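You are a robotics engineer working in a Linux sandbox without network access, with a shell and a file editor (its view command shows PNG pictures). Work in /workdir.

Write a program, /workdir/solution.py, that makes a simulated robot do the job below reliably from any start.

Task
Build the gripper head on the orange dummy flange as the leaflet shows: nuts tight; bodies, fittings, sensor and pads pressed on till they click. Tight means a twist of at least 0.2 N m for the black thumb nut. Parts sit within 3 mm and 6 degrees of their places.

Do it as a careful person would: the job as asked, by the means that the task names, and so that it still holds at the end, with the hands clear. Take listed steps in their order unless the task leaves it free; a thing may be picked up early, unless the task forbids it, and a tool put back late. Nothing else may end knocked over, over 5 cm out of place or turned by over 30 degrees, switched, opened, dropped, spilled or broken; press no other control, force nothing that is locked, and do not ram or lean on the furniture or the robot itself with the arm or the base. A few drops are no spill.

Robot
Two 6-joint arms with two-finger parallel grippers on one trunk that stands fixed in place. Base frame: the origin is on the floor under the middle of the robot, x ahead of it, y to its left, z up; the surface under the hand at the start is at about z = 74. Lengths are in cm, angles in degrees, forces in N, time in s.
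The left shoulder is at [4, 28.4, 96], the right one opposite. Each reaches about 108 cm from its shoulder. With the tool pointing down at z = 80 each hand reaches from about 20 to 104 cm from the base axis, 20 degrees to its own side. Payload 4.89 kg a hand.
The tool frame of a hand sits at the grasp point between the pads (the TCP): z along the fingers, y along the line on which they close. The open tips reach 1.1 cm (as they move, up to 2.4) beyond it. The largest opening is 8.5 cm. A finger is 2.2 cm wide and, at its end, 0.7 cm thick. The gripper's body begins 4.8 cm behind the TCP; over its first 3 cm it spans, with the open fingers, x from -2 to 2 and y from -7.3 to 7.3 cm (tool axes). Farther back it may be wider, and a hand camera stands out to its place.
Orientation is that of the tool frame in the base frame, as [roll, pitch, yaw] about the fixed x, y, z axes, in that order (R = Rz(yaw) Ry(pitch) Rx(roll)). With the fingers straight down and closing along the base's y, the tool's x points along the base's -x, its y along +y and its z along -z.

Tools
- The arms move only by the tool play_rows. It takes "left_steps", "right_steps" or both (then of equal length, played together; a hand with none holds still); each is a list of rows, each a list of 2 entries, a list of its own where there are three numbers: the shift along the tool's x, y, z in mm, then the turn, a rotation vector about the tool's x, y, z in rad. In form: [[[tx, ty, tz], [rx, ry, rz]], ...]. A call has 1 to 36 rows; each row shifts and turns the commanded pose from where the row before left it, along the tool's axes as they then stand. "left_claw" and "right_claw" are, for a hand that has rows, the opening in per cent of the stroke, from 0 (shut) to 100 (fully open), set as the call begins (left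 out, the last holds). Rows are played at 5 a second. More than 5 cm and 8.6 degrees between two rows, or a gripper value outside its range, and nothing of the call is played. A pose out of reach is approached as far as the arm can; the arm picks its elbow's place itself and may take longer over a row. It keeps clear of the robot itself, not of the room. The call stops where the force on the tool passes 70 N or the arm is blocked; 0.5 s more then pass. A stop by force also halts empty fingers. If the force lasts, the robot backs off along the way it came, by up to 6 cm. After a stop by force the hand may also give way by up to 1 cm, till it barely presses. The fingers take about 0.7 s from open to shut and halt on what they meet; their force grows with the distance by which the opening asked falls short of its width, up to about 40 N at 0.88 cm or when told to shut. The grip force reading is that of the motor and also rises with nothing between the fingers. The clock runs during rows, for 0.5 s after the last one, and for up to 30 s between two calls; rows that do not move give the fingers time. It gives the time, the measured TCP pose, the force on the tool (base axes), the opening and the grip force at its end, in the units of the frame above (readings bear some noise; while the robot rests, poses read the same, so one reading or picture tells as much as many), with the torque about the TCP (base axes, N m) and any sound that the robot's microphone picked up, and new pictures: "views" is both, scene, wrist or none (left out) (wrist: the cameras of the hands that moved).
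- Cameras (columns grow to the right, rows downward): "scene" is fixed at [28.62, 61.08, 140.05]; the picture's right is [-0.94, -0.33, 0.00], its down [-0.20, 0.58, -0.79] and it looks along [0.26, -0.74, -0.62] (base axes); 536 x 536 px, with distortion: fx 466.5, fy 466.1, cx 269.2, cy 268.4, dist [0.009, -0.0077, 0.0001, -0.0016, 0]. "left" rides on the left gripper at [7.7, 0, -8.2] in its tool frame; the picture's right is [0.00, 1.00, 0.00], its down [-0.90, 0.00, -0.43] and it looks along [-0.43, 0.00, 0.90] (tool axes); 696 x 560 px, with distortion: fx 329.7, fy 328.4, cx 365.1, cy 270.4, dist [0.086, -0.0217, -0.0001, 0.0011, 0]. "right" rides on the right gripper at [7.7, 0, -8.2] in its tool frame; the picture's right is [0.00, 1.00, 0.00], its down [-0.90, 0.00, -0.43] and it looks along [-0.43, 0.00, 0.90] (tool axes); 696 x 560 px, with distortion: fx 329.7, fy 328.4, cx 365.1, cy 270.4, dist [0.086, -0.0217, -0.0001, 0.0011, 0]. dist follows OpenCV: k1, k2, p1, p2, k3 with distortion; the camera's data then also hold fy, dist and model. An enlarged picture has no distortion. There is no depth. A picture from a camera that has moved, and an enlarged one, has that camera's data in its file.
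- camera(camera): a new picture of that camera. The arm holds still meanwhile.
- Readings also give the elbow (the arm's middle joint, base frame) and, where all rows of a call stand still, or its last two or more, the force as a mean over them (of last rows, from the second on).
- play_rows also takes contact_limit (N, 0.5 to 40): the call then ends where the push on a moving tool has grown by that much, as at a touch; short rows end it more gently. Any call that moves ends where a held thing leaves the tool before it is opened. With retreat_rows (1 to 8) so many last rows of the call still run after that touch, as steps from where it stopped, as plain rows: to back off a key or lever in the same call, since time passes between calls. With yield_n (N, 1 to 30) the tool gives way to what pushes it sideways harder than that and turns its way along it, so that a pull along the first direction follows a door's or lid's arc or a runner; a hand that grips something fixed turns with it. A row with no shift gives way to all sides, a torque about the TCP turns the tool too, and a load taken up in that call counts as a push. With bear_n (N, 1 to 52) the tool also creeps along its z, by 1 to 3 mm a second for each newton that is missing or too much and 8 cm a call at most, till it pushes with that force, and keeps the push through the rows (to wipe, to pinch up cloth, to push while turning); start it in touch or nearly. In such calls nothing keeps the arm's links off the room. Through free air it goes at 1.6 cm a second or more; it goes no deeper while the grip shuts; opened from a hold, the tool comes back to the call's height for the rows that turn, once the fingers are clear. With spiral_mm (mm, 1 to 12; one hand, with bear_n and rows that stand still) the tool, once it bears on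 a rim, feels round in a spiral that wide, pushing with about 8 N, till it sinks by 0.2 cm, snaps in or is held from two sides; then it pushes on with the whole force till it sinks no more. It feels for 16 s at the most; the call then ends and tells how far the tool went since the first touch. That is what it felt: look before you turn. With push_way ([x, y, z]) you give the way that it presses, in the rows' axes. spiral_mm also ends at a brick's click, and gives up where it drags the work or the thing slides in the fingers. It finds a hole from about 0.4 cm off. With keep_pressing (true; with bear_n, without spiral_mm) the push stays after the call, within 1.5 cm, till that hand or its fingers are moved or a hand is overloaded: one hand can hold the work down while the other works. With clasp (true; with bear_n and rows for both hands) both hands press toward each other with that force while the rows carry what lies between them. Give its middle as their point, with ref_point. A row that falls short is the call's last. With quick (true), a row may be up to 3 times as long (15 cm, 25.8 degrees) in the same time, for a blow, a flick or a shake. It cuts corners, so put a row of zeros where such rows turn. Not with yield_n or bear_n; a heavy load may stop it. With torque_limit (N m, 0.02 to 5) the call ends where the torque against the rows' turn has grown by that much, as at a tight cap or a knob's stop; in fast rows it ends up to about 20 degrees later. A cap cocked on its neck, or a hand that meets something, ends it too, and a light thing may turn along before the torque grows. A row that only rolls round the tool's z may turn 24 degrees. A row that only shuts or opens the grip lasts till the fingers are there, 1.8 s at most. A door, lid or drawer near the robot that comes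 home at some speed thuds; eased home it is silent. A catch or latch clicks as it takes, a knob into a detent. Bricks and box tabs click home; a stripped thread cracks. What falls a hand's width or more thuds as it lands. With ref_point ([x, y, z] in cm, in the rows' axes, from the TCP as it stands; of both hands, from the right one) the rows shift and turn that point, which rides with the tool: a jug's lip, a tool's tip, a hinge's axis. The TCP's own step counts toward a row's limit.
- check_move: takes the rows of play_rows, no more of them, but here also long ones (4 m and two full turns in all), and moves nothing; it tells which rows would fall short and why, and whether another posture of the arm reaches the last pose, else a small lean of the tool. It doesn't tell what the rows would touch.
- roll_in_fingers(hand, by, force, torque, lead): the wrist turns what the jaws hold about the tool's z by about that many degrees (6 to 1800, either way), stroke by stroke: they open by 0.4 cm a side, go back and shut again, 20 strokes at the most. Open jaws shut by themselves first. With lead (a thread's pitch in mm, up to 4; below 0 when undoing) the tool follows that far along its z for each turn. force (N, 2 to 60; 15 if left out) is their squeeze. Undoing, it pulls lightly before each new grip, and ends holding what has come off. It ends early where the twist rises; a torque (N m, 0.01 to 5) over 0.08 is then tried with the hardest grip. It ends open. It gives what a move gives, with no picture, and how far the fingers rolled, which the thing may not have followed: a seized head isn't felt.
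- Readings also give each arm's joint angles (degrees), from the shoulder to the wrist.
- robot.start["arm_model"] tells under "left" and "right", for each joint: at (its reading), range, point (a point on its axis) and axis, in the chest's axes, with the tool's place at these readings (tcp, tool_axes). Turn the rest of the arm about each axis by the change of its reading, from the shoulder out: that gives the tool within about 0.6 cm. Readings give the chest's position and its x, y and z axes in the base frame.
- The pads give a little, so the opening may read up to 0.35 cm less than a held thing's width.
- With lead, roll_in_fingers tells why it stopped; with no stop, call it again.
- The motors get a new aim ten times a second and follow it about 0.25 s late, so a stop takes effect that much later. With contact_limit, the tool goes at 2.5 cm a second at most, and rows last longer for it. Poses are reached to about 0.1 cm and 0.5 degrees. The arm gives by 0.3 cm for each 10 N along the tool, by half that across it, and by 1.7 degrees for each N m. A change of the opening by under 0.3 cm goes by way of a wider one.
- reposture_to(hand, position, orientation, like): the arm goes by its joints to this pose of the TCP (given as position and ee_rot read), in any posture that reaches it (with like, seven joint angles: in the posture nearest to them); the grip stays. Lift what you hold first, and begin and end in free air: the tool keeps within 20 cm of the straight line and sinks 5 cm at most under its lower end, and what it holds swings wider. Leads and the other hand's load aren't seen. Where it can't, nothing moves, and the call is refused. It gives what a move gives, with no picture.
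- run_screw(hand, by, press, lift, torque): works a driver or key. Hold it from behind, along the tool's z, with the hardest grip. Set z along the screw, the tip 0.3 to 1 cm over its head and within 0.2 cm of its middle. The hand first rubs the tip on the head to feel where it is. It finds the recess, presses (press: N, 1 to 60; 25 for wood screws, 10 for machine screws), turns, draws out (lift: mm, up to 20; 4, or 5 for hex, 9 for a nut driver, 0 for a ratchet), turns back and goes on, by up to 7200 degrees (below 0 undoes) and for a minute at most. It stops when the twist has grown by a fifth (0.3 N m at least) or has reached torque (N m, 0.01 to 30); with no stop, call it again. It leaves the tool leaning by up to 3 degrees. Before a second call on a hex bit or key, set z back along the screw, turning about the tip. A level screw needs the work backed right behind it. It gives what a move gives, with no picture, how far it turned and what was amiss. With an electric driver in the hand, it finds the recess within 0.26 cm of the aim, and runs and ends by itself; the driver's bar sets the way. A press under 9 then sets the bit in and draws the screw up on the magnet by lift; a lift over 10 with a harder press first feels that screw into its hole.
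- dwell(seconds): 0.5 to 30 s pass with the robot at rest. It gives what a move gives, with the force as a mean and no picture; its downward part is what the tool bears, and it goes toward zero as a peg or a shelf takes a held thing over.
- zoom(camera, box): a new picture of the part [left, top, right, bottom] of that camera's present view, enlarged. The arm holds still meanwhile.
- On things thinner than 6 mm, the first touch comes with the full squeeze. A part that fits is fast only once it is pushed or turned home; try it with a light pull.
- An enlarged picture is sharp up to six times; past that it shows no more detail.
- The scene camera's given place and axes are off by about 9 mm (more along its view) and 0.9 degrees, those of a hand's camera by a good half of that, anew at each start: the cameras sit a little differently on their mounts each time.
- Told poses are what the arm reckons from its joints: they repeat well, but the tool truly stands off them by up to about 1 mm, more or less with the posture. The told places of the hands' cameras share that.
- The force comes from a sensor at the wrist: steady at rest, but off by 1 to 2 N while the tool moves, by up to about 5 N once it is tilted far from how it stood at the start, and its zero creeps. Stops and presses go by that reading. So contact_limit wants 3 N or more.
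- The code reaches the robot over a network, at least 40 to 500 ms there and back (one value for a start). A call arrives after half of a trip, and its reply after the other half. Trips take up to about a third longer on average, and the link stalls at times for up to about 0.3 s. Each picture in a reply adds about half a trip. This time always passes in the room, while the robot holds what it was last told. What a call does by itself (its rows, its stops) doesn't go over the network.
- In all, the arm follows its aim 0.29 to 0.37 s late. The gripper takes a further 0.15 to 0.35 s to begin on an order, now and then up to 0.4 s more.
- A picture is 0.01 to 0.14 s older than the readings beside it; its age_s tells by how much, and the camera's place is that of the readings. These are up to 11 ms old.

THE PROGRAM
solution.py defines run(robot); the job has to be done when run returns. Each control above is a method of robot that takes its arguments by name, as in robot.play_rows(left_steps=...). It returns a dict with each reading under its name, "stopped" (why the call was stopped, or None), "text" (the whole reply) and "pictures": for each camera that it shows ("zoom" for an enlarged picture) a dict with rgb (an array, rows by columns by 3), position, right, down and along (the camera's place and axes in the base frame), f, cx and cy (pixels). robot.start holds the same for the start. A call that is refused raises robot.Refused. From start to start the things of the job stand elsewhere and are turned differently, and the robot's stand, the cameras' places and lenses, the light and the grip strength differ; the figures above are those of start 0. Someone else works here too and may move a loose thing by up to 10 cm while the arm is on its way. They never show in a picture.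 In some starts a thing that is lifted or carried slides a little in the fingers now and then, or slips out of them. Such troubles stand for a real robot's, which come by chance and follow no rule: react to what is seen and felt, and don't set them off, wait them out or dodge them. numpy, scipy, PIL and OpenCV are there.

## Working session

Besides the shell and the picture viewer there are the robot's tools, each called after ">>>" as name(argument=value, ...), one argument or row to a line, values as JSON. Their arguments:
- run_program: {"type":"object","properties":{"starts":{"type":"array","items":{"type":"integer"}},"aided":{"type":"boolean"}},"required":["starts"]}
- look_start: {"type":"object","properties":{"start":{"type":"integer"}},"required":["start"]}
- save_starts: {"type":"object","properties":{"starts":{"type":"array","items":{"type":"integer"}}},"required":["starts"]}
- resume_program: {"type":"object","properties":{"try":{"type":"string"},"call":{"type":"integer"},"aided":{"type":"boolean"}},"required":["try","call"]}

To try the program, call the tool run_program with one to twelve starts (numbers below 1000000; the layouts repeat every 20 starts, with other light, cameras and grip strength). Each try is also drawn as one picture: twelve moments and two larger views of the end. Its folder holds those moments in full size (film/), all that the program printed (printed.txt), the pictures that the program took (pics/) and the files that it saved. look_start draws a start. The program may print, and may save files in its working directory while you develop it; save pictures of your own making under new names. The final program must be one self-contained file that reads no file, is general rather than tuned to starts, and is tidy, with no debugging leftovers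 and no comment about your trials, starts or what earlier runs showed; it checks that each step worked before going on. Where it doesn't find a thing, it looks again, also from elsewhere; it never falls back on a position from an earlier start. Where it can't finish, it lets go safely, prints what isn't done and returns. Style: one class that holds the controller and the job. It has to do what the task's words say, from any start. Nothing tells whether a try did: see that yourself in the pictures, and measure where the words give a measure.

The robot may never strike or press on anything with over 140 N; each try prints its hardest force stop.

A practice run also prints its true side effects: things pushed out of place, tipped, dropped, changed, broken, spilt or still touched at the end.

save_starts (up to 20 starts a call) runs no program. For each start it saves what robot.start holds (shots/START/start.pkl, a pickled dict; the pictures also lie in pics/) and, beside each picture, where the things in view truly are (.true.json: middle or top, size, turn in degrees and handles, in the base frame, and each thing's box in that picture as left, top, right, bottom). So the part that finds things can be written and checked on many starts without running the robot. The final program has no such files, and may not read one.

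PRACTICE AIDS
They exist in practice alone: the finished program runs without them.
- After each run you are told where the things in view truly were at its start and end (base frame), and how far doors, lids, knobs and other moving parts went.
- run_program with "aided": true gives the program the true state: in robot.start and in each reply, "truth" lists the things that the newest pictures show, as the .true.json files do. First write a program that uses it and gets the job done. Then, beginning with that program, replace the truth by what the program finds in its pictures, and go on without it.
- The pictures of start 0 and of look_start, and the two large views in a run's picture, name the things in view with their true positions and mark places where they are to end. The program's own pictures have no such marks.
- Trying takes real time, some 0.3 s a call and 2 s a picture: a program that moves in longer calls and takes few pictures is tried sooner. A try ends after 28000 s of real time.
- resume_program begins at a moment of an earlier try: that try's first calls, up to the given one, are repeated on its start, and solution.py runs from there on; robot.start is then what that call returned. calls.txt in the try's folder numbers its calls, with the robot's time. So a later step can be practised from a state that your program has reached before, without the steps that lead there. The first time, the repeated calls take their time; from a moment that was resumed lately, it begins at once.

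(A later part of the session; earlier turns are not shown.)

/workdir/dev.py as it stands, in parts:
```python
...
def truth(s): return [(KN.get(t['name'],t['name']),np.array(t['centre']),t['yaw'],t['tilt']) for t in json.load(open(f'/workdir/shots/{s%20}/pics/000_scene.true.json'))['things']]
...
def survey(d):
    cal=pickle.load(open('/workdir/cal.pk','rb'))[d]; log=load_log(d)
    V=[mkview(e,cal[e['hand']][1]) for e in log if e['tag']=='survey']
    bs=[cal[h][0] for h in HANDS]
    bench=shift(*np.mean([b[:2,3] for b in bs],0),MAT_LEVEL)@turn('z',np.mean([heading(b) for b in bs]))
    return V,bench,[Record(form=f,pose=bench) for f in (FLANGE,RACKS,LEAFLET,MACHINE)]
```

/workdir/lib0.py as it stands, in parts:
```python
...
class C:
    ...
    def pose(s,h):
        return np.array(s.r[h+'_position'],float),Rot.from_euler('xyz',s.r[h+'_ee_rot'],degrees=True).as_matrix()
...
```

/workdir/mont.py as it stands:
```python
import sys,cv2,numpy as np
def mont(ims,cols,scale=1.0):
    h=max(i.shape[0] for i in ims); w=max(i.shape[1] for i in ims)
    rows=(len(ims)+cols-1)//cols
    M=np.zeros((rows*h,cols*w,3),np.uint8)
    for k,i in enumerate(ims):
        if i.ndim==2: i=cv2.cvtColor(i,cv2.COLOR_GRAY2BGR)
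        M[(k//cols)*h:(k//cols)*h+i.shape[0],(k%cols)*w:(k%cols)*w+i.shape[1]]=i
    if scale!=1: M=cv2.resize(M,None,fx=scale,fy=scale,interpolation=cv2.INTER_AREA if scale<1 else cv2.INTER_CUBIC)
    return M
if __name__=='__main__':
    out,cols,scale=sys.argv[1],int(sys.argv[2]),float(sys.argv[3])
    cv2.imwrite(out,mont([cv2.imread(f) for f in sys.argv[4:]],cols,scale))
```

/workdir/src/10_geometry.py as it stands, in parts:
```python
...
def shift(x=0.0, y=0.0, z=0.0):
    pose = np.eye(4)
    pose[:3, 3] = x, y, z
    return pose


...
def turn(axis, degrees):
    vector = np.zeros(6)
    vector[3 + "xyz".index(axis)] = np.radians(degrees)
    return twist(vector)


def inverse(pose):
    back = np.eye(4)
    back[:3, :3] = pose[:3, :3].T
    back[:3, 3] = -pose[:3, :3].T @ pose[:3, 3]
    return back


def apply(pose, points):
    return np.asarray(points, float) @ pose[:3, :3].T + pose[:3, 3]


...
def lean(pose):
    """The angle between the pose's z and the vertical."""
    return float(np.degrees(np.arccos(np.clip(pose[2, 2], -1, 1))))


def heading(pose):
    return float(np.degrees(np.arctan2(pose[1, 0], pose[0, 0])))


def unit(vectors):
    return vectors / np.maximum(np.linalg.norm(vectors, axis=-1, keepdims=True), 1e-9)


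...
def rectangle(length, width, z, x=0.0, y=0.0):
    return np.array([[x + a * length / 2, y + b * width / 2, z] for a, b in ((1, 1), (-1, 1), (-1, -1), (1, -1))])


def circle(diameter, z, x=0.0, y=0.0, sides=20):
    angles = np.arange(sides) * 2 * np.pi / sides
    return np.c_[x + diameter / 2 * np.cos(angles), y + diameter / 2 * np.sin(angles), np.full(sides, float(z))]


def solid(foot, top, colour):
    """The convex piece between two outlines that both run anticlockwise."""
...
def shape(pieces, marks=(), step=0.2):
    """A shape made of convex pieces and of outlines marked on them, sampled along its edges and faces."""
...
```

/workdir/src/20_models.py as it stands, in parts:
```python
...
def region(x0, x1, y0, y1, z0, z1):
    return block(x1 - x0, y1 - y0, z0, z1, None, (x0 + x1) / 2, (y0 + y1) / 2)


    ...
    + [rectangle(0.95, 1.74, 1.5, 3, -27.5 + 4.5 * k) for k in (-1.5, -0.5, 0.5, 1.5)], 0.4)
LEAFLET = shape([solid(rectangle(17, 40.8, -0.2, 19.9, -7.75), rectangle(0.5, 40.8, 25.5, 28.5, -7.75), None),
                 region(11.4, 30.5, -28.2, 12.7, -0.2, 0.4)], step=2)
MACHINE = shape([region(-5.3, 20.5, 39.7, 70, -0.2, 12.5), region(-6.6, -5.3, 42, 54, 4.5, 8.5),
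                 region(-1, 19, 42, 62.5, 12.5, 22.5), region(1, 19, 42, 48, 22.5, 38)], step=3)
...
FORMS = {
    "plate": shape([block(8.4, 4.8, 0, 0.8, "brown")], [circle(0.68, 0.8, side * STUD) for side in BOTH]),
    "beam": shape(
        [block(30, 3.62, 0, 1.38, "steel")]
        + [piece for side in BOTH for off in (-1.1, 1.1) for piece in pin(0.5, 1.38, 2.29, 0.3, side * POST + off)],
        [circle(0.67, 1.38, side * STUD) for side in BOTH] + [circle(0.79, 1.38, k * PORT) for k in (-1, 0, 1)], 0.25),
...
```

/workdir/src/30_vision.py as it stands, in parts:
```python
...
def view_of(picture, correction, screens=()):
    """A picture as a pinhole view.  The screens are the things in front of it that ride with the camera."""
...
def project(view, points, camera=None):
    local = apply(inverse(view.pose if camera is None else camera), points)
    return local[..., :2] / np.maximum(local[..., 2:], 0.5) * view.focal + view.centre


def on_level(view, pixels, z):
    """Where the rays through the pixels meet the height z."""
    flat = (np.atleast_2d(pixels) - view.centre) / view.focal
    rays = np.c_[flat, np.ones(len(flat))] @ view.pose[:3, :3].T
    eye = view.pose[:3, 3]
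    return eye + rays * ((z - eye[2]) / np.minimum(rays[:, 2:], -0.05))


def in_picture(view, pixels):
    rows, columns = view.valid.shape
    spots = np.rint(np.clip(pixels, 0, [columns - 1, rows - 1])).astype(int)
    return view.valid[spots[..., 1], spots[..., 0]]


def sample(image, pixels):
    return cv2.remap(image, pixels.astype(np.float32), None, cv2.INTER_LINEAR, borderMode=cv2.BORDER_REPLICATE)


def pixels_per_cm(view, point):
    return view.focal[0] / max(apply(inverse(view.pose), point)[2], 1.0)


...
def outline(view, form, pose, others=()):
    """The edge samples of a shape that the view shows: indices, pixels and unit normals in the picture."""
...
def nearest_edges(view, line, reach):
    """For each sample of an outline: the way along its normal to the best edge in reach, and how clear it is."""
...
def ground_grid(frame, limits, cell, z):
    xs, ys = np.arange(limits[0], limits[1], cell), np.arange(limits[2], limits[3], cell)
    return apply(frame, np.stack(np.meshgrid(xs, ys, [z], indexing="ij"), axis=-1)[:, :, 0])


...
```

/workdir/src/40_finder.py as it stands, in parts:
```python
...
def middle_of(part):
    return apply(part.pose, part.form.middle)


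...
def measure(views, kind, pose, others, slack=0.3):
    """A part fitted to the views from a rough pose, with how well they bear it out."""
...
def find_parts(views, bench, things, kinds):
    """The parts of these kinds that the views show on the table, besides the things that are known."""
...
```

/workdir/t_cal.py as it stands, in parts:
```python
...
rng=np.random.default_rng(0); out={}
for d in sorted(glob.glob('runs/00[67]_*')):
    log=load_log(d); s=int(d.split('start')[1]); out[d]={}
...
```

View /workdir/v/a.png

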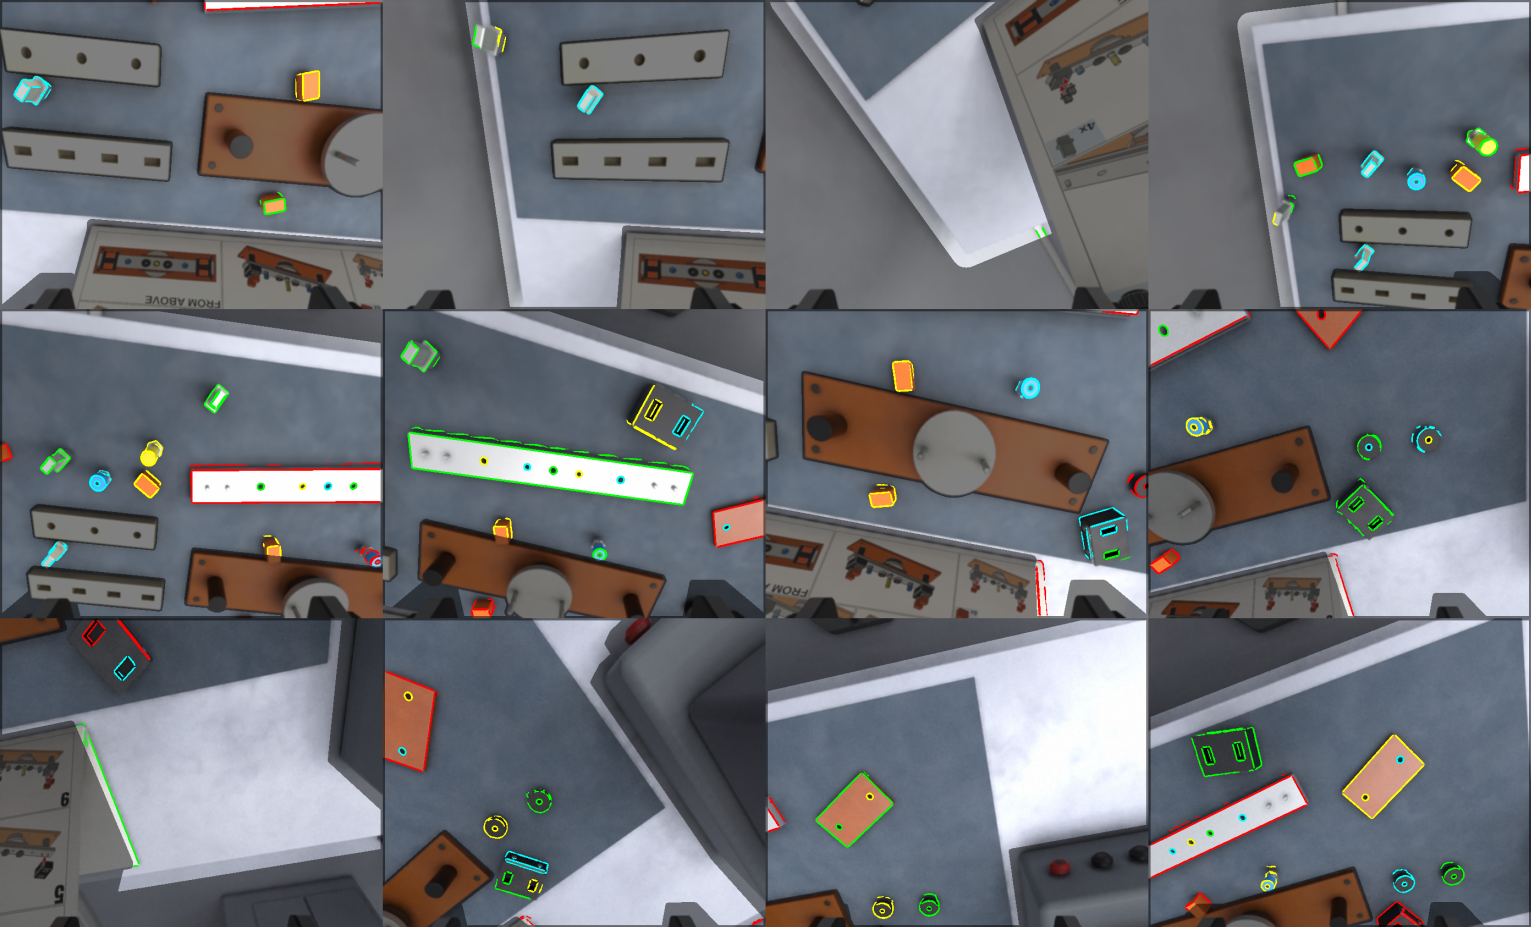

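```bash
cd /workdir && cat > t0.py <<'E'
from dev import *
ims=[]
for s in (25,22):
  V,bench,things=survey(f'runs/007_start{s}' if s!=22 else 'runs/006_start22')
  for k in (2,8):
    v=V[k]
    g=ground_grid(bench,(8,36,-36,-20) if k==2 else (5,21)+() and (8,36,5,21),.05,-.2)
    im=np.clip(sample(v.rgb,project(v,g))[...,::-1],0,255).astype(np.uint8).copy()
    im[::40,::4]=(0,0,255); im[::4,::40]=(0,0,255)
    ims.append(im); print(apply(inverse(bench),v.pose[:3,3]))
cv2.imwrite('v/a.png',mont(ims,4,1))
E
python3 t0.py
```

```text
[ 15.002 -25.966  31.583]
[ 5.523 25.611 32.016]
[ 13.204 -28.282  32.395]
[13.23  25.362 33.957]
```

View /workdir/v/a.png

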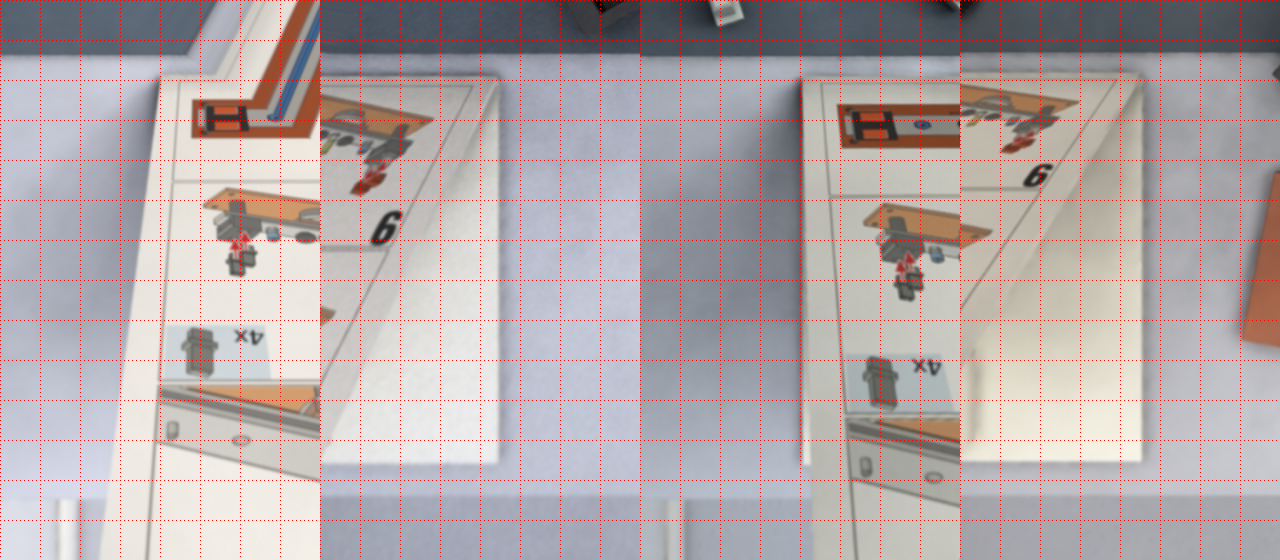

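```bash
cd /workdir && python3 - <<'E'
s=open('/workdir/src/20_models.py').read()
a=s.index('LEAFLET = '); b=s.index('MACHINE = ')
s=s[:a]+'''LEAFLET = shape([solid(rectangle(17, 42.1, -0.2, 20.1, -7), rectangle(0.5, 42.1, 25.5, 28.5, -7), None),
                 region(11.6, 31.2, -28.05, 14.05, -0.2, 0.4)], step=2)
'''+s[b:]
open('/workdir/src/20_models.py','w').write(s)
E
cat > t_find.py <<'E'
import dev
from dev import *
def dbg(spot,part):
    global t
    if '-v' in sys.argv: print('   ',round(spot.length),spot.whole,on_level(spot.view,spot.pixels.mean(0),75.2)[0].round(1),part and (part.kind,round(part.edges,2),round(part.colours,2),round(lean(part.pose))),round(time.time()-t,1)); t=time.time()
dev.DEBUG=dbg
for a in sys.argv[1:]:
    if a=='-v': continue
    d=glob.glob(f'runs/0*_start{a}/log.pk')[0][:-7]; V,bench,things=survey(d)
    t=t0=time.time(); parts=find_parts(V,bench,things,list(FORMS)); used=set(); notes=[]; err=[]
    for k,c,y,tl in truth(int(a)):
        m=[p for p in parts if p.kind==k and np.linalg.norm((middle_of(p)-c)[:2])<.5]
        if not m: notes.append(f'MISSING {k} {c} tilt {tl}'); continue
        p=m[0]; used.add(id(p)); dy=0 if k in('nut','fitting') else (heading(p.pose)-y+90)%180-90
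        err.append([np.linalg.norm((middle_of(p)-c)[:2]),abs(dy)])
        if abs(dy)>3 or abs(lean(p.pose)-tl)>4 or p.edges<.7 or p.colours<.8: notes.append(f'{k} {c} dy {dy:.0f} lean {lean(p.pose):.0f}/{tl} e {p.edges:.2f} c {p.colours:.2f}')
    for p in parts:
        if id(p) not in used: notes.append(f'extra {p.kind} {middle_of(p).round(1)} lean {lean(p.pose):.0f} e {p.edges:.2f} c {p.colours:.2f} L {p.length:.0f}')
    print(a,len(parts),'t',round(time.time()-t0),'max err',np.max(err,0).round(2)); [print('    ',n) for n in notes]
    pickle.dump([(p.kind,p.pose) for p in parts],open(d+'/parts.pk','wb'))
E
export OMP_NUM_THREADS=1; python3 t_find.py 25 -v
```

```text
    126 True [ 57.2 -14.4  75.2] ('beam', np.float64(0.81), np.float32(1.0), 1) 2.3
    46 True [49.5 -4.6 75.2] ('body', np.float64(0.85), np.float32(1.0), 1) 0.6
    34 True [57.4 10.4 75.2] ('plate', np.float64(0.9), np.float32(0.84), 1) 1.4
    30 True [78.2  7.3 75.2] ('body', np.float64(0.79), np.float32(1.0), 1) 1.2
    26 True [ 58.3 -33.5  75.2] ('sensor', np.float64(0.76), np.float32(1.0), 0) 0.7
    20 True [ 69.1 -44.6  75.2] ('jaw', np.float64(0.67), np.float32(1.0), 0) 1.4
    17 True [ 50.6 -28.3  75.2] ('jaw', np.float64(0.71), np.float32(1.0), 0) 1.6
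    16 True [65.  -7.4 75.2] ('fitting', np.float64(0.69), np.float32(0.78), 1) 1.5
    16 True [ 66.3 -17.8  75.2] ('pad', np.float64(0.84), np.float32(1.0), 0) 0.7
    15 True [ 58.6 -43.6  75.2] ('jaw', np.float64(0.71), np.float32(1.0), 1) 1.6
    14 True [ 59.9 -33.4  75.2] ('pad', np.float64(0.92), np.float32(1.0), 1) 0.4
    14 True [ 78.7 -18.8  75.2] ('pad', np.float64(0.88), np.float32(1.0), 1) 0.5
    13 True [ 60.2 -38.9  75.2] ('fitting', np.float64(0.75), np.float32(0.92), 3) 0.5
    12 True [ 58.7 -50.   75.2] ('pad', np.float64(0.93), np.float32(1.0), 1) 0.6
    12 True [72.1 15.7 75.2] ('nut', np.float64(0.82), np.float32(1.0), 0) 0.4
    12 True [71.4  9.3 75.2] ('nut', np.float64(0.82), np.float32(1.0), 1) 0.5
    7 True [ 55.6 -16.4  75.2] None 1.3
    6 True [ 63.4 -52.6  75.2] ('jaw', np.float64(0.68), np.float32(1.0), 0) 1.0
    5 True [ 56.8 -25.9  75.2] None 1.3
    3 True [105.3 -44.3  75.2] None 0.4
    3 True [ 55.3 -13.9  75.2] None 1.1
    2 True [ 56.3 -21.4  75.2] None 0.5
    2 True [54.7 -8.5 75.2] None 0.4
    2 False [104.8  27.6  75.2] None 0.4
25 17 t 22 max err [0.13 0.57]
     jaw [ 69.1 -43.9  76.5] dy 0 lean 0/0 e 0.67 c 1.00
     jaw [ 63.7 -53.1  76.5] dy -0 lean 0/0 e 0.68 c 1.00
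     fitting [65.1 -6.6 76.1] dy 0 lean 1/0 e 0.69 c 0.78
     extra sensor [ 56.  -33.   77.5] lean 0 e 0.76 c 1.00 L 32
```

```bash
cd /workdir && export OMP_NUM_THREADS=1; (python3 t_find.py 20 22 23 26 27 28 29 > /tmp/a.txt &  python3 t_find.py 30 31 33 34 35 38 > /tmp/b.txt; wait); cat /tmp/a.txt /tmp/b.txt
```

```text
20 15 t 83 max err [0.11 0.94]
     beam [43.6 -7.2 75.3] dy 0 lean 6/0 e 0.64 c 1.00
     jaw [ 49.9 -42.2  76.5] dy -0 lean 1/0 e 0.65 c 1.00
     jaw [ 42.7 -31.4  76.5] dy -0 lean 1/0 e 0.62 c 1.00
     MISSING jaw [ 54.8 -18.3  76.5] tilt 0
     jaw [ 47.7 -30.4  76.5] dy 0 lean 2/0 e 0.63 c 1.00
     fitting [ 84.5 -43.5  75.9] dy 0 lean 3/0 e 0.65 c 0.77
     pad [69.4 -9.  75.3] dy -1 lean 1/0 e 0.70 c 0.97
     nut [55.1  3.6 74.9] dy 0 lean 1/0 e 0.68 c 1.00
     fitting [ 77.5 -40.2  75.9] dy 0 lean 2/0 e 0.66 c 0.70
22 15 t 37 max err [0.14 1.24]
     MISSING jaw [ 35.1 -21.5  76.5] tilt 0
     jaw [ 55.2 -43.7  76.5] dy 1 lean 1/0 e 0.65 c 1.00
     jaw [ 42.3 -50.7  76.5] dy -0 lean 2/0 e 0.67 c 1.00
     MISSING jaw [ 54.7 -32.7  76.5] tilt 0
     fitting [ 26.3 -30.7  76.1] dy 0 lean 1/0 e 0.67 c 0.83
     fitting [ 33.2 -11.6  76.1] dy 0 lean 1/0 e 0.67 c 0.76
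     extra sensor [ 55.7 -26.8  77.3] lean 1 e 0.70 c 1.00 L 62
23 15 t 27 max err [0.14 0.76]
     jaw [ 46.9 -31.   76.5] dy 0 lean 0/0 e 0.66 c 1.00
     MISSING jaw [ 75.8 -20.7  76.5] tilt 0
     MISSING jaw [ 74.  -28.2  76.5] tilt 0
     jaw [ 74.9 -36.1  76.5] dy 1 lean 0/0 e 0.61 c 1.00
     fitting [ 45.8 -22.5  76.1] dy 0 lean 2/0 e 0.70 c 0.83
     extra sensor [ 53.3 -34.1  77.4] lean 0 e 0.79 c 1.00 L 37
26 17 t 58 max err [0.2  0.73]
     jaw [ 77.4 -44.9  76.3] dy -0 lean 0/0 e 0.60 c 1.00
     nut [ 54.1 -10.6  74.9] dy 0 lean 1/0 e 0.70 c 1.00
     body [46.9  9.3 75.7] dy 0 lean 2/0 e 0.65 c 1.00
     nut [60.  20.1 74.9] dy 0 lean 1/0 e 0.65 c 1.00
     body [49.6 20.3 75.7] dy 0 lean 1/0 e 0.63 c 1.00
     extra sensor [ 50.2 -45.   77.4] lean 0 e 0.80 c 1.00 L 56
27 17 t 49 max err [0.19 1.19]
     jaw [ 80.6 -42.8  76.5] dy 0 lean 1/0 e 0.67 c 1.00
     jaw [ 58.9 -39.6  76.5] dy -1 lean 1/0 e 0.62 c 1.00
     jaw [ 79.8 -11.   76.5] dy 1 lean 1/0 e 0.64 c 1.00
     jaw [ 54.5 -43.1  76.5] dy 1 lean 1/0 e 0.64 c 1.00
     fitting [ 68.8 -34.4  76.1] dy 0 lean 1/0 e 0.63 c 0.80
     extra sensor [ 80.1 -51.7  77.5] lean 0 e 0.68 c 1.00 L 52
28 17 t 51 max err [0.14 0.68]
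     jaw [ 67.  -33.2  76.5] dy -0 lean 1/0 e 0.67 c 0.82
     jaw [ 71.7 -55.5  76.5] dy 0 lean 0/0 e 0.65 c 1.00
     jaw [ 69.2 -29.4  76.5] dy 1 lean 0/0 e 0.64 c 0.99
     fitting [ 84.4 -55.8  75.9] dy 0 lean 2/0 e 0.66 c 0.76
     extra sensor [ 53.6 -35.   77.3] lean 0 e 0.69 c 1.00 L 82
29 17 t 23 max err [0.19 1.41]
     plate [54.3 26.6 74.6] dy -0 lean 3/2 e 0.79 c 0.75
     jaw [ 91.8 -48.8  76.3] dy 1 lean 1/0 e 0.61 c 1.00
     jaw [ 60.6 -35.3  76.5] dy -0 lean 0/0 e 0.69 c 1.00
     jaw [ 51.2 -29.4  76.5] dy -1 lean 0/0 e 0.64 c 1.00
     jaw [ 79.2 -14.4  76.5] dy -1 lean 0/0 e 0.63 c 1.00
     extra sensor [ 78.8 -18.4  77.2] lean 1 e 0.71 c 1.00 L 55
30 16 t 41 max err [0.11 1.1 ]
     jaw [ 63.1 -39.9  76.5] dy -0 lean 1/0 e 0.69 c 1.00
     jaw [84.8 -9.8 76.5] dy 0 lean 1/0 e 0.62 c 1.00
     jaw [ 84.5 -27.5  76.5] dy -0 lean 0/0 e 0.67 c 1.00
     MISSING jaw [ 67.8 -23.3  76.5] tilt 0
     fitting [ 69.1 -49.   76.1] dy 0 lean 3/0 e 0.64 c 0.87
     fitting [ 64.8 -30.3  76.1] dy 0 lean 2/0 e 0.67 c 0.64
     extra nut [110.3  35.2  75.2] lean 90 e 0.65 c 1.00 L 5
31 15 t 81 max err [0.24 0.84]
     plate [72.3 22.5 74.6] dy 0 lean 1/0 e 0.69 c 0.79
     beam [ 72.  -11.4  75.3] dy 0 lean 2/0 e 0.67 c 1.00
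     MISSING jaw [ 92.  -14.9  76.5] tilt 0
     jaw [ 95.5 -25.   76.5] dy 1 lean 1/0 e 0.61 c 1.00
     MISSING nut [ 66.2 -12.8  74.9] tilt 0
     body [78.2  6.4 75.7] dy 0 lean 0/0 e 0.62 c 1.00
     fitting [ 79.2 -22.1  76.1] dy 0 lean 1/0 e 0.69 c 0.78
     nut [94.4 17.6 74.9] dy 0 lean 2/0 e 0.65 c 1.00
     body [86.9 10.3 75.7] dy -0 lean 178/0 e 0.61 c 1.00
     extra sensor [ 68.5 -36.4  77.4] lean 0 e 0.82 c 1.00 L 32
33 16 t 22 max err [0.12 0.74]
     jaw [ 66.4 -32.3  76.5] dy 0 lean 0/0 e 0.67 c 1.00
     jaw [59.4 -5.5 76.5] dy 1 lean 0/0 e 0.65 c 1.00
     jaw [ 48.  -26.1  76.5] dy -0 lean 1/0 e 0.66 c 1.00
     jaw [ 64.2 -49.7  76.5] dy -0 lean 0/0 e 0.69 c 1.00
     MISSING fitting [ 56.6 -43.5  75. ] tilt 90
     extra sensor [ 54.7 -46.6  77.4] lean 0 e 0.77 c 1.00 L 37
34 13 t 98 max err [0.23 1.26]
     plate [31.7 18.1 74.6] dy -0 lean 1/0 e 0.64 c 0.81
     MISSING beam [32.9 -3.9 75.3] tilt 0
     MISSING jaw [ 29.  -33.   76.5] tilt 0
     MISSING jaw [ 32.5 -25.4  76.5] tilt 0
     MISSING jaw [ 42.3 -22.9  76.5] tilt 0
     jaw [ 31.4 -39.2  76.5] dy 1 lean 0/0 e 0.65 c 1.00
     nut [26.1  3.  74.9] dy 0 lean 1/0 e 0.67 c 1.00
     body [45.1 23.6 75.7] dy 0 lean 0/0 e 0.60 c 1.00
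     fitting [ 26.7 -28.5  76.1] dy 0 lean 1/0 e 0.63 c 0.86
     pad [ 53.1 -20.   75.3] dy -1 lean 1/0 e 0.68 c 0.98
     nut [25.  12.3 74.9] dy 0 lean 1/0 e 0.69 c 1.00
     body [43.7  8.8 75.7] dy 0 lean 179/0 e 0.67 c 1.00
     fitting [ 27.1 -38.5  76.1] dy 0 lean 2/0 e 0.67 c 0.78
     extra sensor [ 41.  -52.   77.3] lean 1 e 0.77 c 0.99 L 39
35 19 t 50 max err [0.14 1.05]
     jaw [ 54.3 -29.6  76.5] dy 1 lean 0/0 e 0.70 c 1.00
     jaw [ 53.9 -11.9  76.5] dy -0 lean 0/0 e 0.68 c 1.00
     jaw [ 43.1 -25.4  76.5] dy -0 lean 1/0 e 0.69 c 1.00
     extra nut [ 78.9 -40.7  75.2] lean 89 e 0.60 c 1.00 L 14
     extra sensor [ 54.6 -20.1  77.3] lean 0 e 0.75 c 0.99 L 88
     extra nut [ 76.1 -40.5  75.5] lean 90 e 0.60 c 1.00 L 15
38 17 t 46 max err [0.11 0.76]
     plate [78.4  9.5 74.6] dy 0 lean 0/0 e 0.97 c 0.74
     jaw [ 55.  -33.5  76.5] dy -0 lean 2/0 e 0.69 c 1.00
     jaw [ 70.  -30.3  76.5] dy 0 lean 0/0 e 0.63 c 1.00
     jaw [ 91.2 -53.5  76.3] dy 0 lean 1/0 e 0.63 c 1.00
     extra sensor [ 58.9 -51.1  77.3] lean 1 e 0.79 c 1.00 L 39
```

```bash
cd /workdir && cat >> dev.py <<'E'
def show(v,form,pose,others=(),size=260,label=''):
    line=outline(v,form,pose,others); c=project(v,apply(pose,form.middle)); sc=pixels_per_cm(v,apply(pose,form.middle)); r=min(form.radius,5)*sc*1.15; k=size/2/r
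    M=np.array([[k,0,size/2-k*c[0]],[0,k,size/2-k*c[1]]]); im=cv2.warpAffine(np.clip(v.rgb[...,::-1],0,255).astype(np.uint8),M,(size,size),flags=2)
    if len(line.index)>7:
        slack=1+.025*sc; m,cl=nearest_edges(v,line,1.5*slack); f=np.sqrt(cl)*np.exp(-(m/slack)**4)
        for p,q in zip(line.pixels@M[:,:2].T+M[:,2],f): cv2.circle(im,tuple(np.rint(p*16).astype(int).tolist()),14,(0,int(255*q),int(255*(1-q))),-1,cv2.LINE_AA,4)
    cv2.putText(im,label,(3,14),0,.5,(0,255,255),1); return im
E
cat > t0.py <<'E'
from dev import *
ims=[]
for s,kind,near in ((34,'jaw',(29,-33)),(23,'jaw',(75.8,-20.7)),(34,'beam',(32.9,-3.9)),(34,'body',(43.7,8.8)),(30,'fitting',(64.8,-30.3)),(31,'nut',(66.2,-12.8))):
    V,bench,things=survey(glob.glob(f'runs/0*_start{s}/log.pk')[0][:-7])
    k,c,y,tl=[t for t in truth(s) if np.linalg.norm(t[1][:2]-near)<.3][0]
    f=FORMS[kind]; p0=shift(c[0],c[1],74.2)@turn('z',y); n=0
    for v in V:
        if len(outline(v,f,p0,things).index)>30 and n<3 and in_picture(v,project(v,c)):
            p=measure([v],kind,p0,things); ims.append(show(v,f,p.pose,things,label=f'{v.hand} {p.edges:.2f}')); n+=1
cv2.imwrite('v/a.png',mont(ims,6,1))
E
python3 t0.py
```

```text
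(no output)
```

View /workdir/v/a.png

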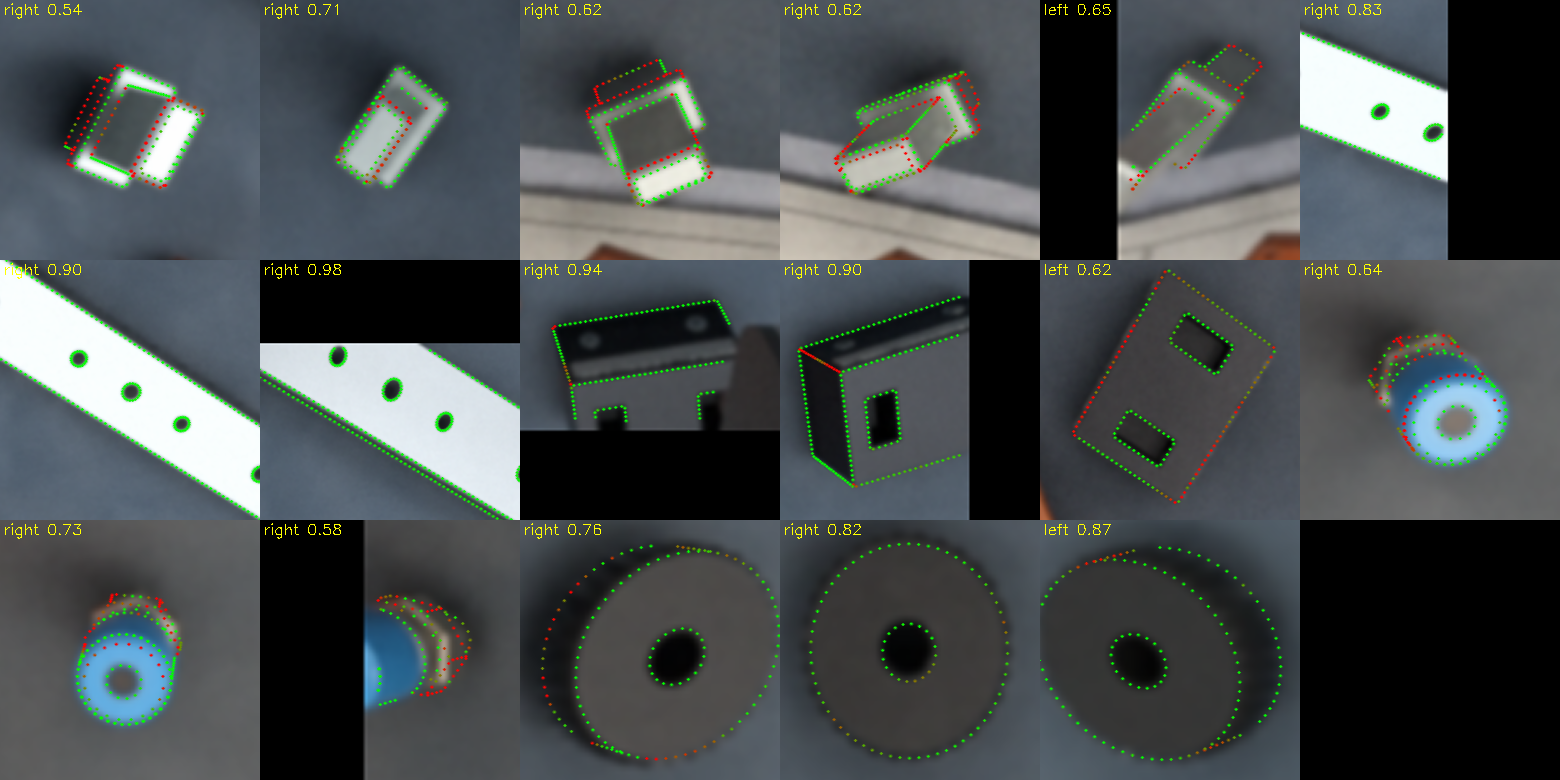

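```bash
cd /workdir && ls runs/004_start1 runs/005_start1 | head -70 | tr '\n' ' '; cat > t0.py <<'E'
from dev import *
# rectified side faces of bodies
ims=[]
for d in sorted(glob.glob('runs/00[67]_*'))[:8]:
    V,bench,things=survey(d)
    for kind,pose in pickle.load(open(d+'/parts.pk','rb')):
        if kind!='body' or lean(pose)>20: continue
        for v in V:
            for rot,w,off in ((0,5.38,1.985),(180,5.38,1.985),(90,3.97,2.69),(270,3.97,2.69)):
                e=apply(inverse(pose@turn('z',rot)),v.pose[:3,3])
                if unit(e)[0]>.5 and in_picture(v,project(v,apply(pose,FORMS['body'].corners))).all():
                    p=measure([v],'body',pose,things).pose@turn('z',rot)
                    Y,Z=np.meshgrid(np.arange(-3,3,.025),np.arange(3.5,-.5,-.025))
                    im=np.clip(sample(v.rgb,project(v,apply(p,np.dstack([Y*0+off,Y,Z]))))[...,::-1]*2,0,255).astype(np.uint8).copy()
                    im[20::40,::4]=(0,0,255); im[::4,::40]=(0,0,255); cv2.putText(im,d[-2:]+' '+str(rot),(3,14),0,.5,(0,255,255),1); ims.append(im)
cv2.imwrite('v/a.png',mont(ims[:18],6,1))
E
python3 t0.py
```

```text
runs/004_start1: beamend0.pkl beamend0.png beamend0_full.pkl beamend0_full.png beamend1.pkl beamend1.png beamend1_full.pkl beamend1_full.png body0.pkl body0.png body0_full.pkl body0_full.png body1.pkl body1.png body1_full.pkl body1_full.png calls.txt film film.png fit0.pkl fit0.png fit0_full.pkl fit0_full.png fit1.pkl fit1.png fit1_full.pkl fit1_full.png jaw0.pkl jaw0.png jaw0_full.pkl jaw0_full.png jaw1.pkl jaw1.png jaw1_full.pkl jaw1_full.png nut0.pkl nut0.png nut0_full.pkl nut0_full.png nut1.pkl nut1.png nut1_full.pkl nut1_full.png pad0.pkl pad0.png pad0_full.pkl pad0_full.png pad1.pkl pad1.png pad1_full.pkl pad1_full.png pics printed.txt sens0.pkl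 sens0.png sens0_full.pkl sens0_full.png sens1.pkl sens1.png sens1_full.pkl sens1_full.png solution.py stud0.pkl stud0.png stud0_full.pkl stud0_full.png stud1.pkl stud1.png stud1_full.pkl 
```

View /workdir/v/a.png

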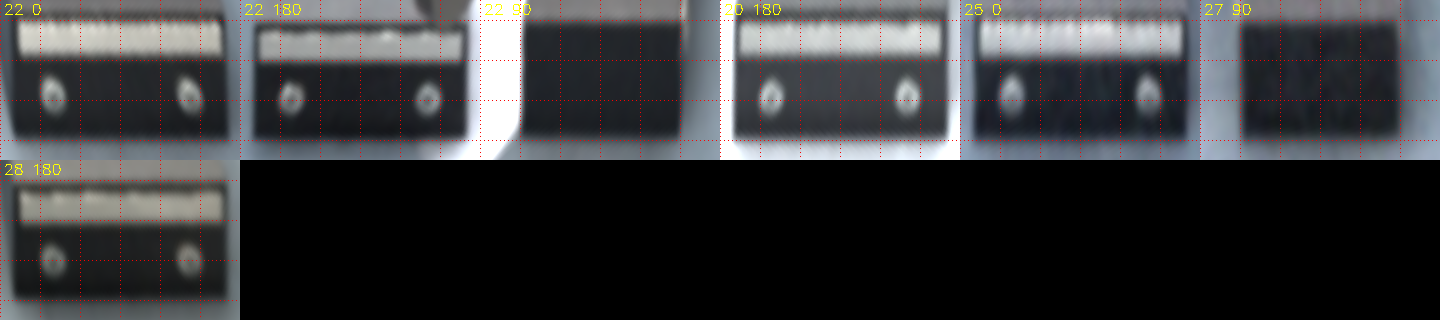

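```bash
cd /workdir && sed -n 1,45p dims.py | cut -c1-220; python3 -c "
import pickle; d=pickle.load(open('dims.pk','rb')); print(type(d), d.keys() if hasattr(d,'keys') else [type(x) for x in d])"
```

```text
from dev import *
def flange(d):
    return [block(d['bl'],d['bw'],0,d['bh'],'orange'),rod(d['nd'],d['bh'],d['d0'],'black',sides=32),rod(d['dd'],d['d0'],d['d1'],'steel',sides=48)]+[p for s in(-1,1) for p in (rod(d['pd'],d['bh'],d['ph'],'black',s*d['px']
def beam(d):
    return [block(d['l'],d['w'],0,d['h'],'steel')]+[p for s in(-1,1) for x in (d['p1'],d['p2']) for p in (rod(d['pd'],d['h'],d['ph']-.12,'steel',s*x,sides=12),rod(d['pd'],d['ph']-.12,d['ph'],'steel',s*x,sides=12,tip=d['p
def plate(d): return [block(d['l'],d['w'],0,d['h'])],[circle(d['d'],d['h'],s*d['x']) for s in(-1,1)]
def nut(d): return [rod(d['d0'],0,d['h0'],''),rod(d['d1'],d['h0'],d['h1'],'',sides=32)],[circle(d['d'],d['h1'])]
def body(d): return [block(d['l'],d['w'],0,d['h'])],[rectangle(d['sl'],d['sw'],d['h'],0,s*d['y']) for s in(-1,1)]
def pad(d): return [block(d['l'],d['w'],0,d['h'])],[]
def jaw(d): return [block(d['l0'],d['w0'],0,d['h0']),block(d['l1'],d['w1'],d['h0'],d['h1']),block(d['l2'],d['w2'],d['h1'],d['h2']),solid(rectangle(d['l2'],d['w2'],d['h2']),rectangle(d['l3'],d['w3'],d['h3']),'')],[]
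def fit_(d): return [rod(d['d0'],0,d['h0'],''),rod(d['d1'],d['h0'],d['h1'],'',sides=6),rod(d['d2'],d['h1'],d['h2'],''),rod(d['d3'],d['h2'],d['h3'],''),rod(d['d3'],d['h3'],d['h4'],'',tip=d['d4'])],[circle(d['d'],d['h4'])]
def sens(d): return [rod(d['d0'],0,d['h0'],''),rod(d['d1'],d['h0'],d['h1'],'',sides=6),rod(d['d2'],d['h1'],d['h2'],''),rod(d['d3'],d['h2'],d['h3'],''),rod(d['d3'],d['h3'],d['h4'],'',tip=d['d4'])],[]
def rack3(d): return [block(d['l'],d['w'],0,d['h'])],[circle(d['d'],d['h'],s*d['x']) for s in(-1,0,1)]
def rack4(d): return [block(d['l'],d['w'],0,d['h'])],[rectangle(d['sl'],d['sw'],d['h'],s*d['x']) for s in(-1.5,-.5,.5,1.5)]
def mat(d): return [],[]
O={
'flange':(flange,dict(bl=30,bw=8,bh=1,nd=5,d0=3.2,d1=4.2,dd=7.6,pd=2.2,ph=5,px=12,sd=.6,sh=7.6,sx=2.8,st=.4,cd=.8,ch=1.1,cx=14,cy=3),(72.1,-12.1,74.2,-90),.3),
'beam':(beam,dict(l=30,w=3.6,h=1.4,p1=11,p2=13.2,pd=.5,ph=2.3,pt=.3,d0=.8,d1=.7,d2=.8,x1=2.8,x2=7.2),(56.1,-12.1,74.2,-91),.2),
'body':(body,dict(l=3.9,w=5.4,h=3,sl=1.8,sw=.9,y=1.5),(48.9,-6.7,74.2,-158),.15),
'nut':(nut,dict(d0=1.6,h0=.5,d1=2.5,h1=1.5,d=.66),(61.9,9.4,74.2,0),.15),
'pad':(pad,dict(l=2.3,w=1.5,h=2.2),(63.4,-29.4,74.2,63),.15),
'jaw':(jaw,dict(l0=1.6,w0=.8,h0=1.4,l1=2.2,w1=1.3,h1=2,l2=1.7,w2=.8,h2=4.45,l3=1.4,w3=.55,h3=4.6),(53.6,-40.5,74.2,26),.1),
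'fit':(fit_,dict(d0=.8,h0=1,d1=1.7,h1=1.6,d2=1.35,h2=2.2,d3=1.55,h3=3.65,h4=3.8,d4=1.3,d=.6),(51.8,-46.6,74.2,34),.1),
'sens':(sens,dict(d0=.8,h0=1,d1=1.7,h1=1.4,d2=1.2,h2=3,d3=1.3,h3=6.1,h4=6.2,d4=1.1),(61.5,-23,74.2,0),.1),
'rack3':(rack3,dict(l=14,w=3.4,h=1.6,d=.9,x=5),(66.3,-39.3,74.2,-90),.3),
'rack4':(rack4,dict(l=17,w=3.4,h=1.8,sl=1.8,sw=.9,x=4.4),(75,-39.3,74.2,-90),.3),
}
names=[n[14:-4] for n in glob.glob('/workdir/runs/00[45]_start1/*.pkl') if n.split('/')[-1][0] not in 'Lg']
corr=np.eye(4); views={n:view_of(L(n),corr) for n in sorted(names)}
def fingers(gap):
    tip=1.1
    return Record(pose=None,form=shape([b for s in(-1,1) for b in (block(2.8,2.2,tip-4,tip+.4,y=s*(gap/2+.7)),block(4.4,4.5,tip-12,tip-3.2,y=s*(gap/2+1.8)))]+[block(8,14,-14,-6)],step=2))
FF=fingers(8.5).form
MOUNT=shift(7.68,0,-8.09)@turn('z',90)@turn('x',-25.5)
for v in views.values(): v.screens=[Record(form=FF,pose=v.told@inverse(MOUNT))]
T={k:Record(pose=shift(*o[2][:3])@turn('z',o[2][3])) for k,o in O.items()}
if os.path.exists('dims.pk'):
    corr,P,D=pickle.load(open('dims.pk','rb'))
    for k in P:
        if k not in sys.argv[3:]: T[k].pose=P[k]; O[k][1].update(D[k])
def pts(k,d,cnt=None):
    E=list(edges_of(*O[k][0](d)))
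    if cnt is None: cnt=[len(fractions(np.linalg.norm(e[1]-e[0]),O[k][3])) for e in E]
    return np.vstack([e[0]+((np.arange(c)+.5)/c)[:,None]*(e[1]-e[0]) for e,c in zip(E,cnt)]),cnt
per={n.split('_full')[0] if '004' in n else '005/'+n.split('/')[1].split('_')[0] for n in views}; per=sorted(per)
<class 'tuple'> [<class 'numpy.ndarray'>, <class 'dict'>, <class 'dict'>]
```

```bash
cd /workdir && cat > t0.py <<'E'
from dev import *
corr,P,D=pickle.load(open('dims.pk','rb')); ims=[]
for n in sorted(glob.glob('runs/00[45]_start1/*.pkl')):
    if 'full' in n or n.split('/')[-1][0] in 'Lg': continue
    v=view_of(pickle.load(open(n,'rb')),corr); pose=P['body']
    for rot in (0,180):
        e=apply(inverse(pose@turn('z',rot)),v.pose[:3,3])
        if unit(e)[0]>.35 and in_picture(v,project(v,apply(pose,FORMS['body'].corners))).mean()>.7:
            p=measure([v],'body',pose,[]).pose@turn('z',rot)
            Y,Z=np.meshgrid(np.arange(-3,3,.0125),np.arange(3.5,-.5,-.0125))
            im=np.clip(sample(v.rgb,project(v,apply(p,np.dstack([Y*0+1.985,Y,Z]))))[...,::-1]*1.5,0,255).astype(np.uint8).copy()
            im[::40,::4]=(0,0,255); im[::4,::40]=(0,0,255); cv2.putText(im,n[16:]+str(e.round()),(3,14),0,.5,(0,255,255),1); ims.append(im)
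cv2.imwrite('v/a.png',mont(ims[:3],3,1))
E
python3 t0.py
```

```text
(no output)
```

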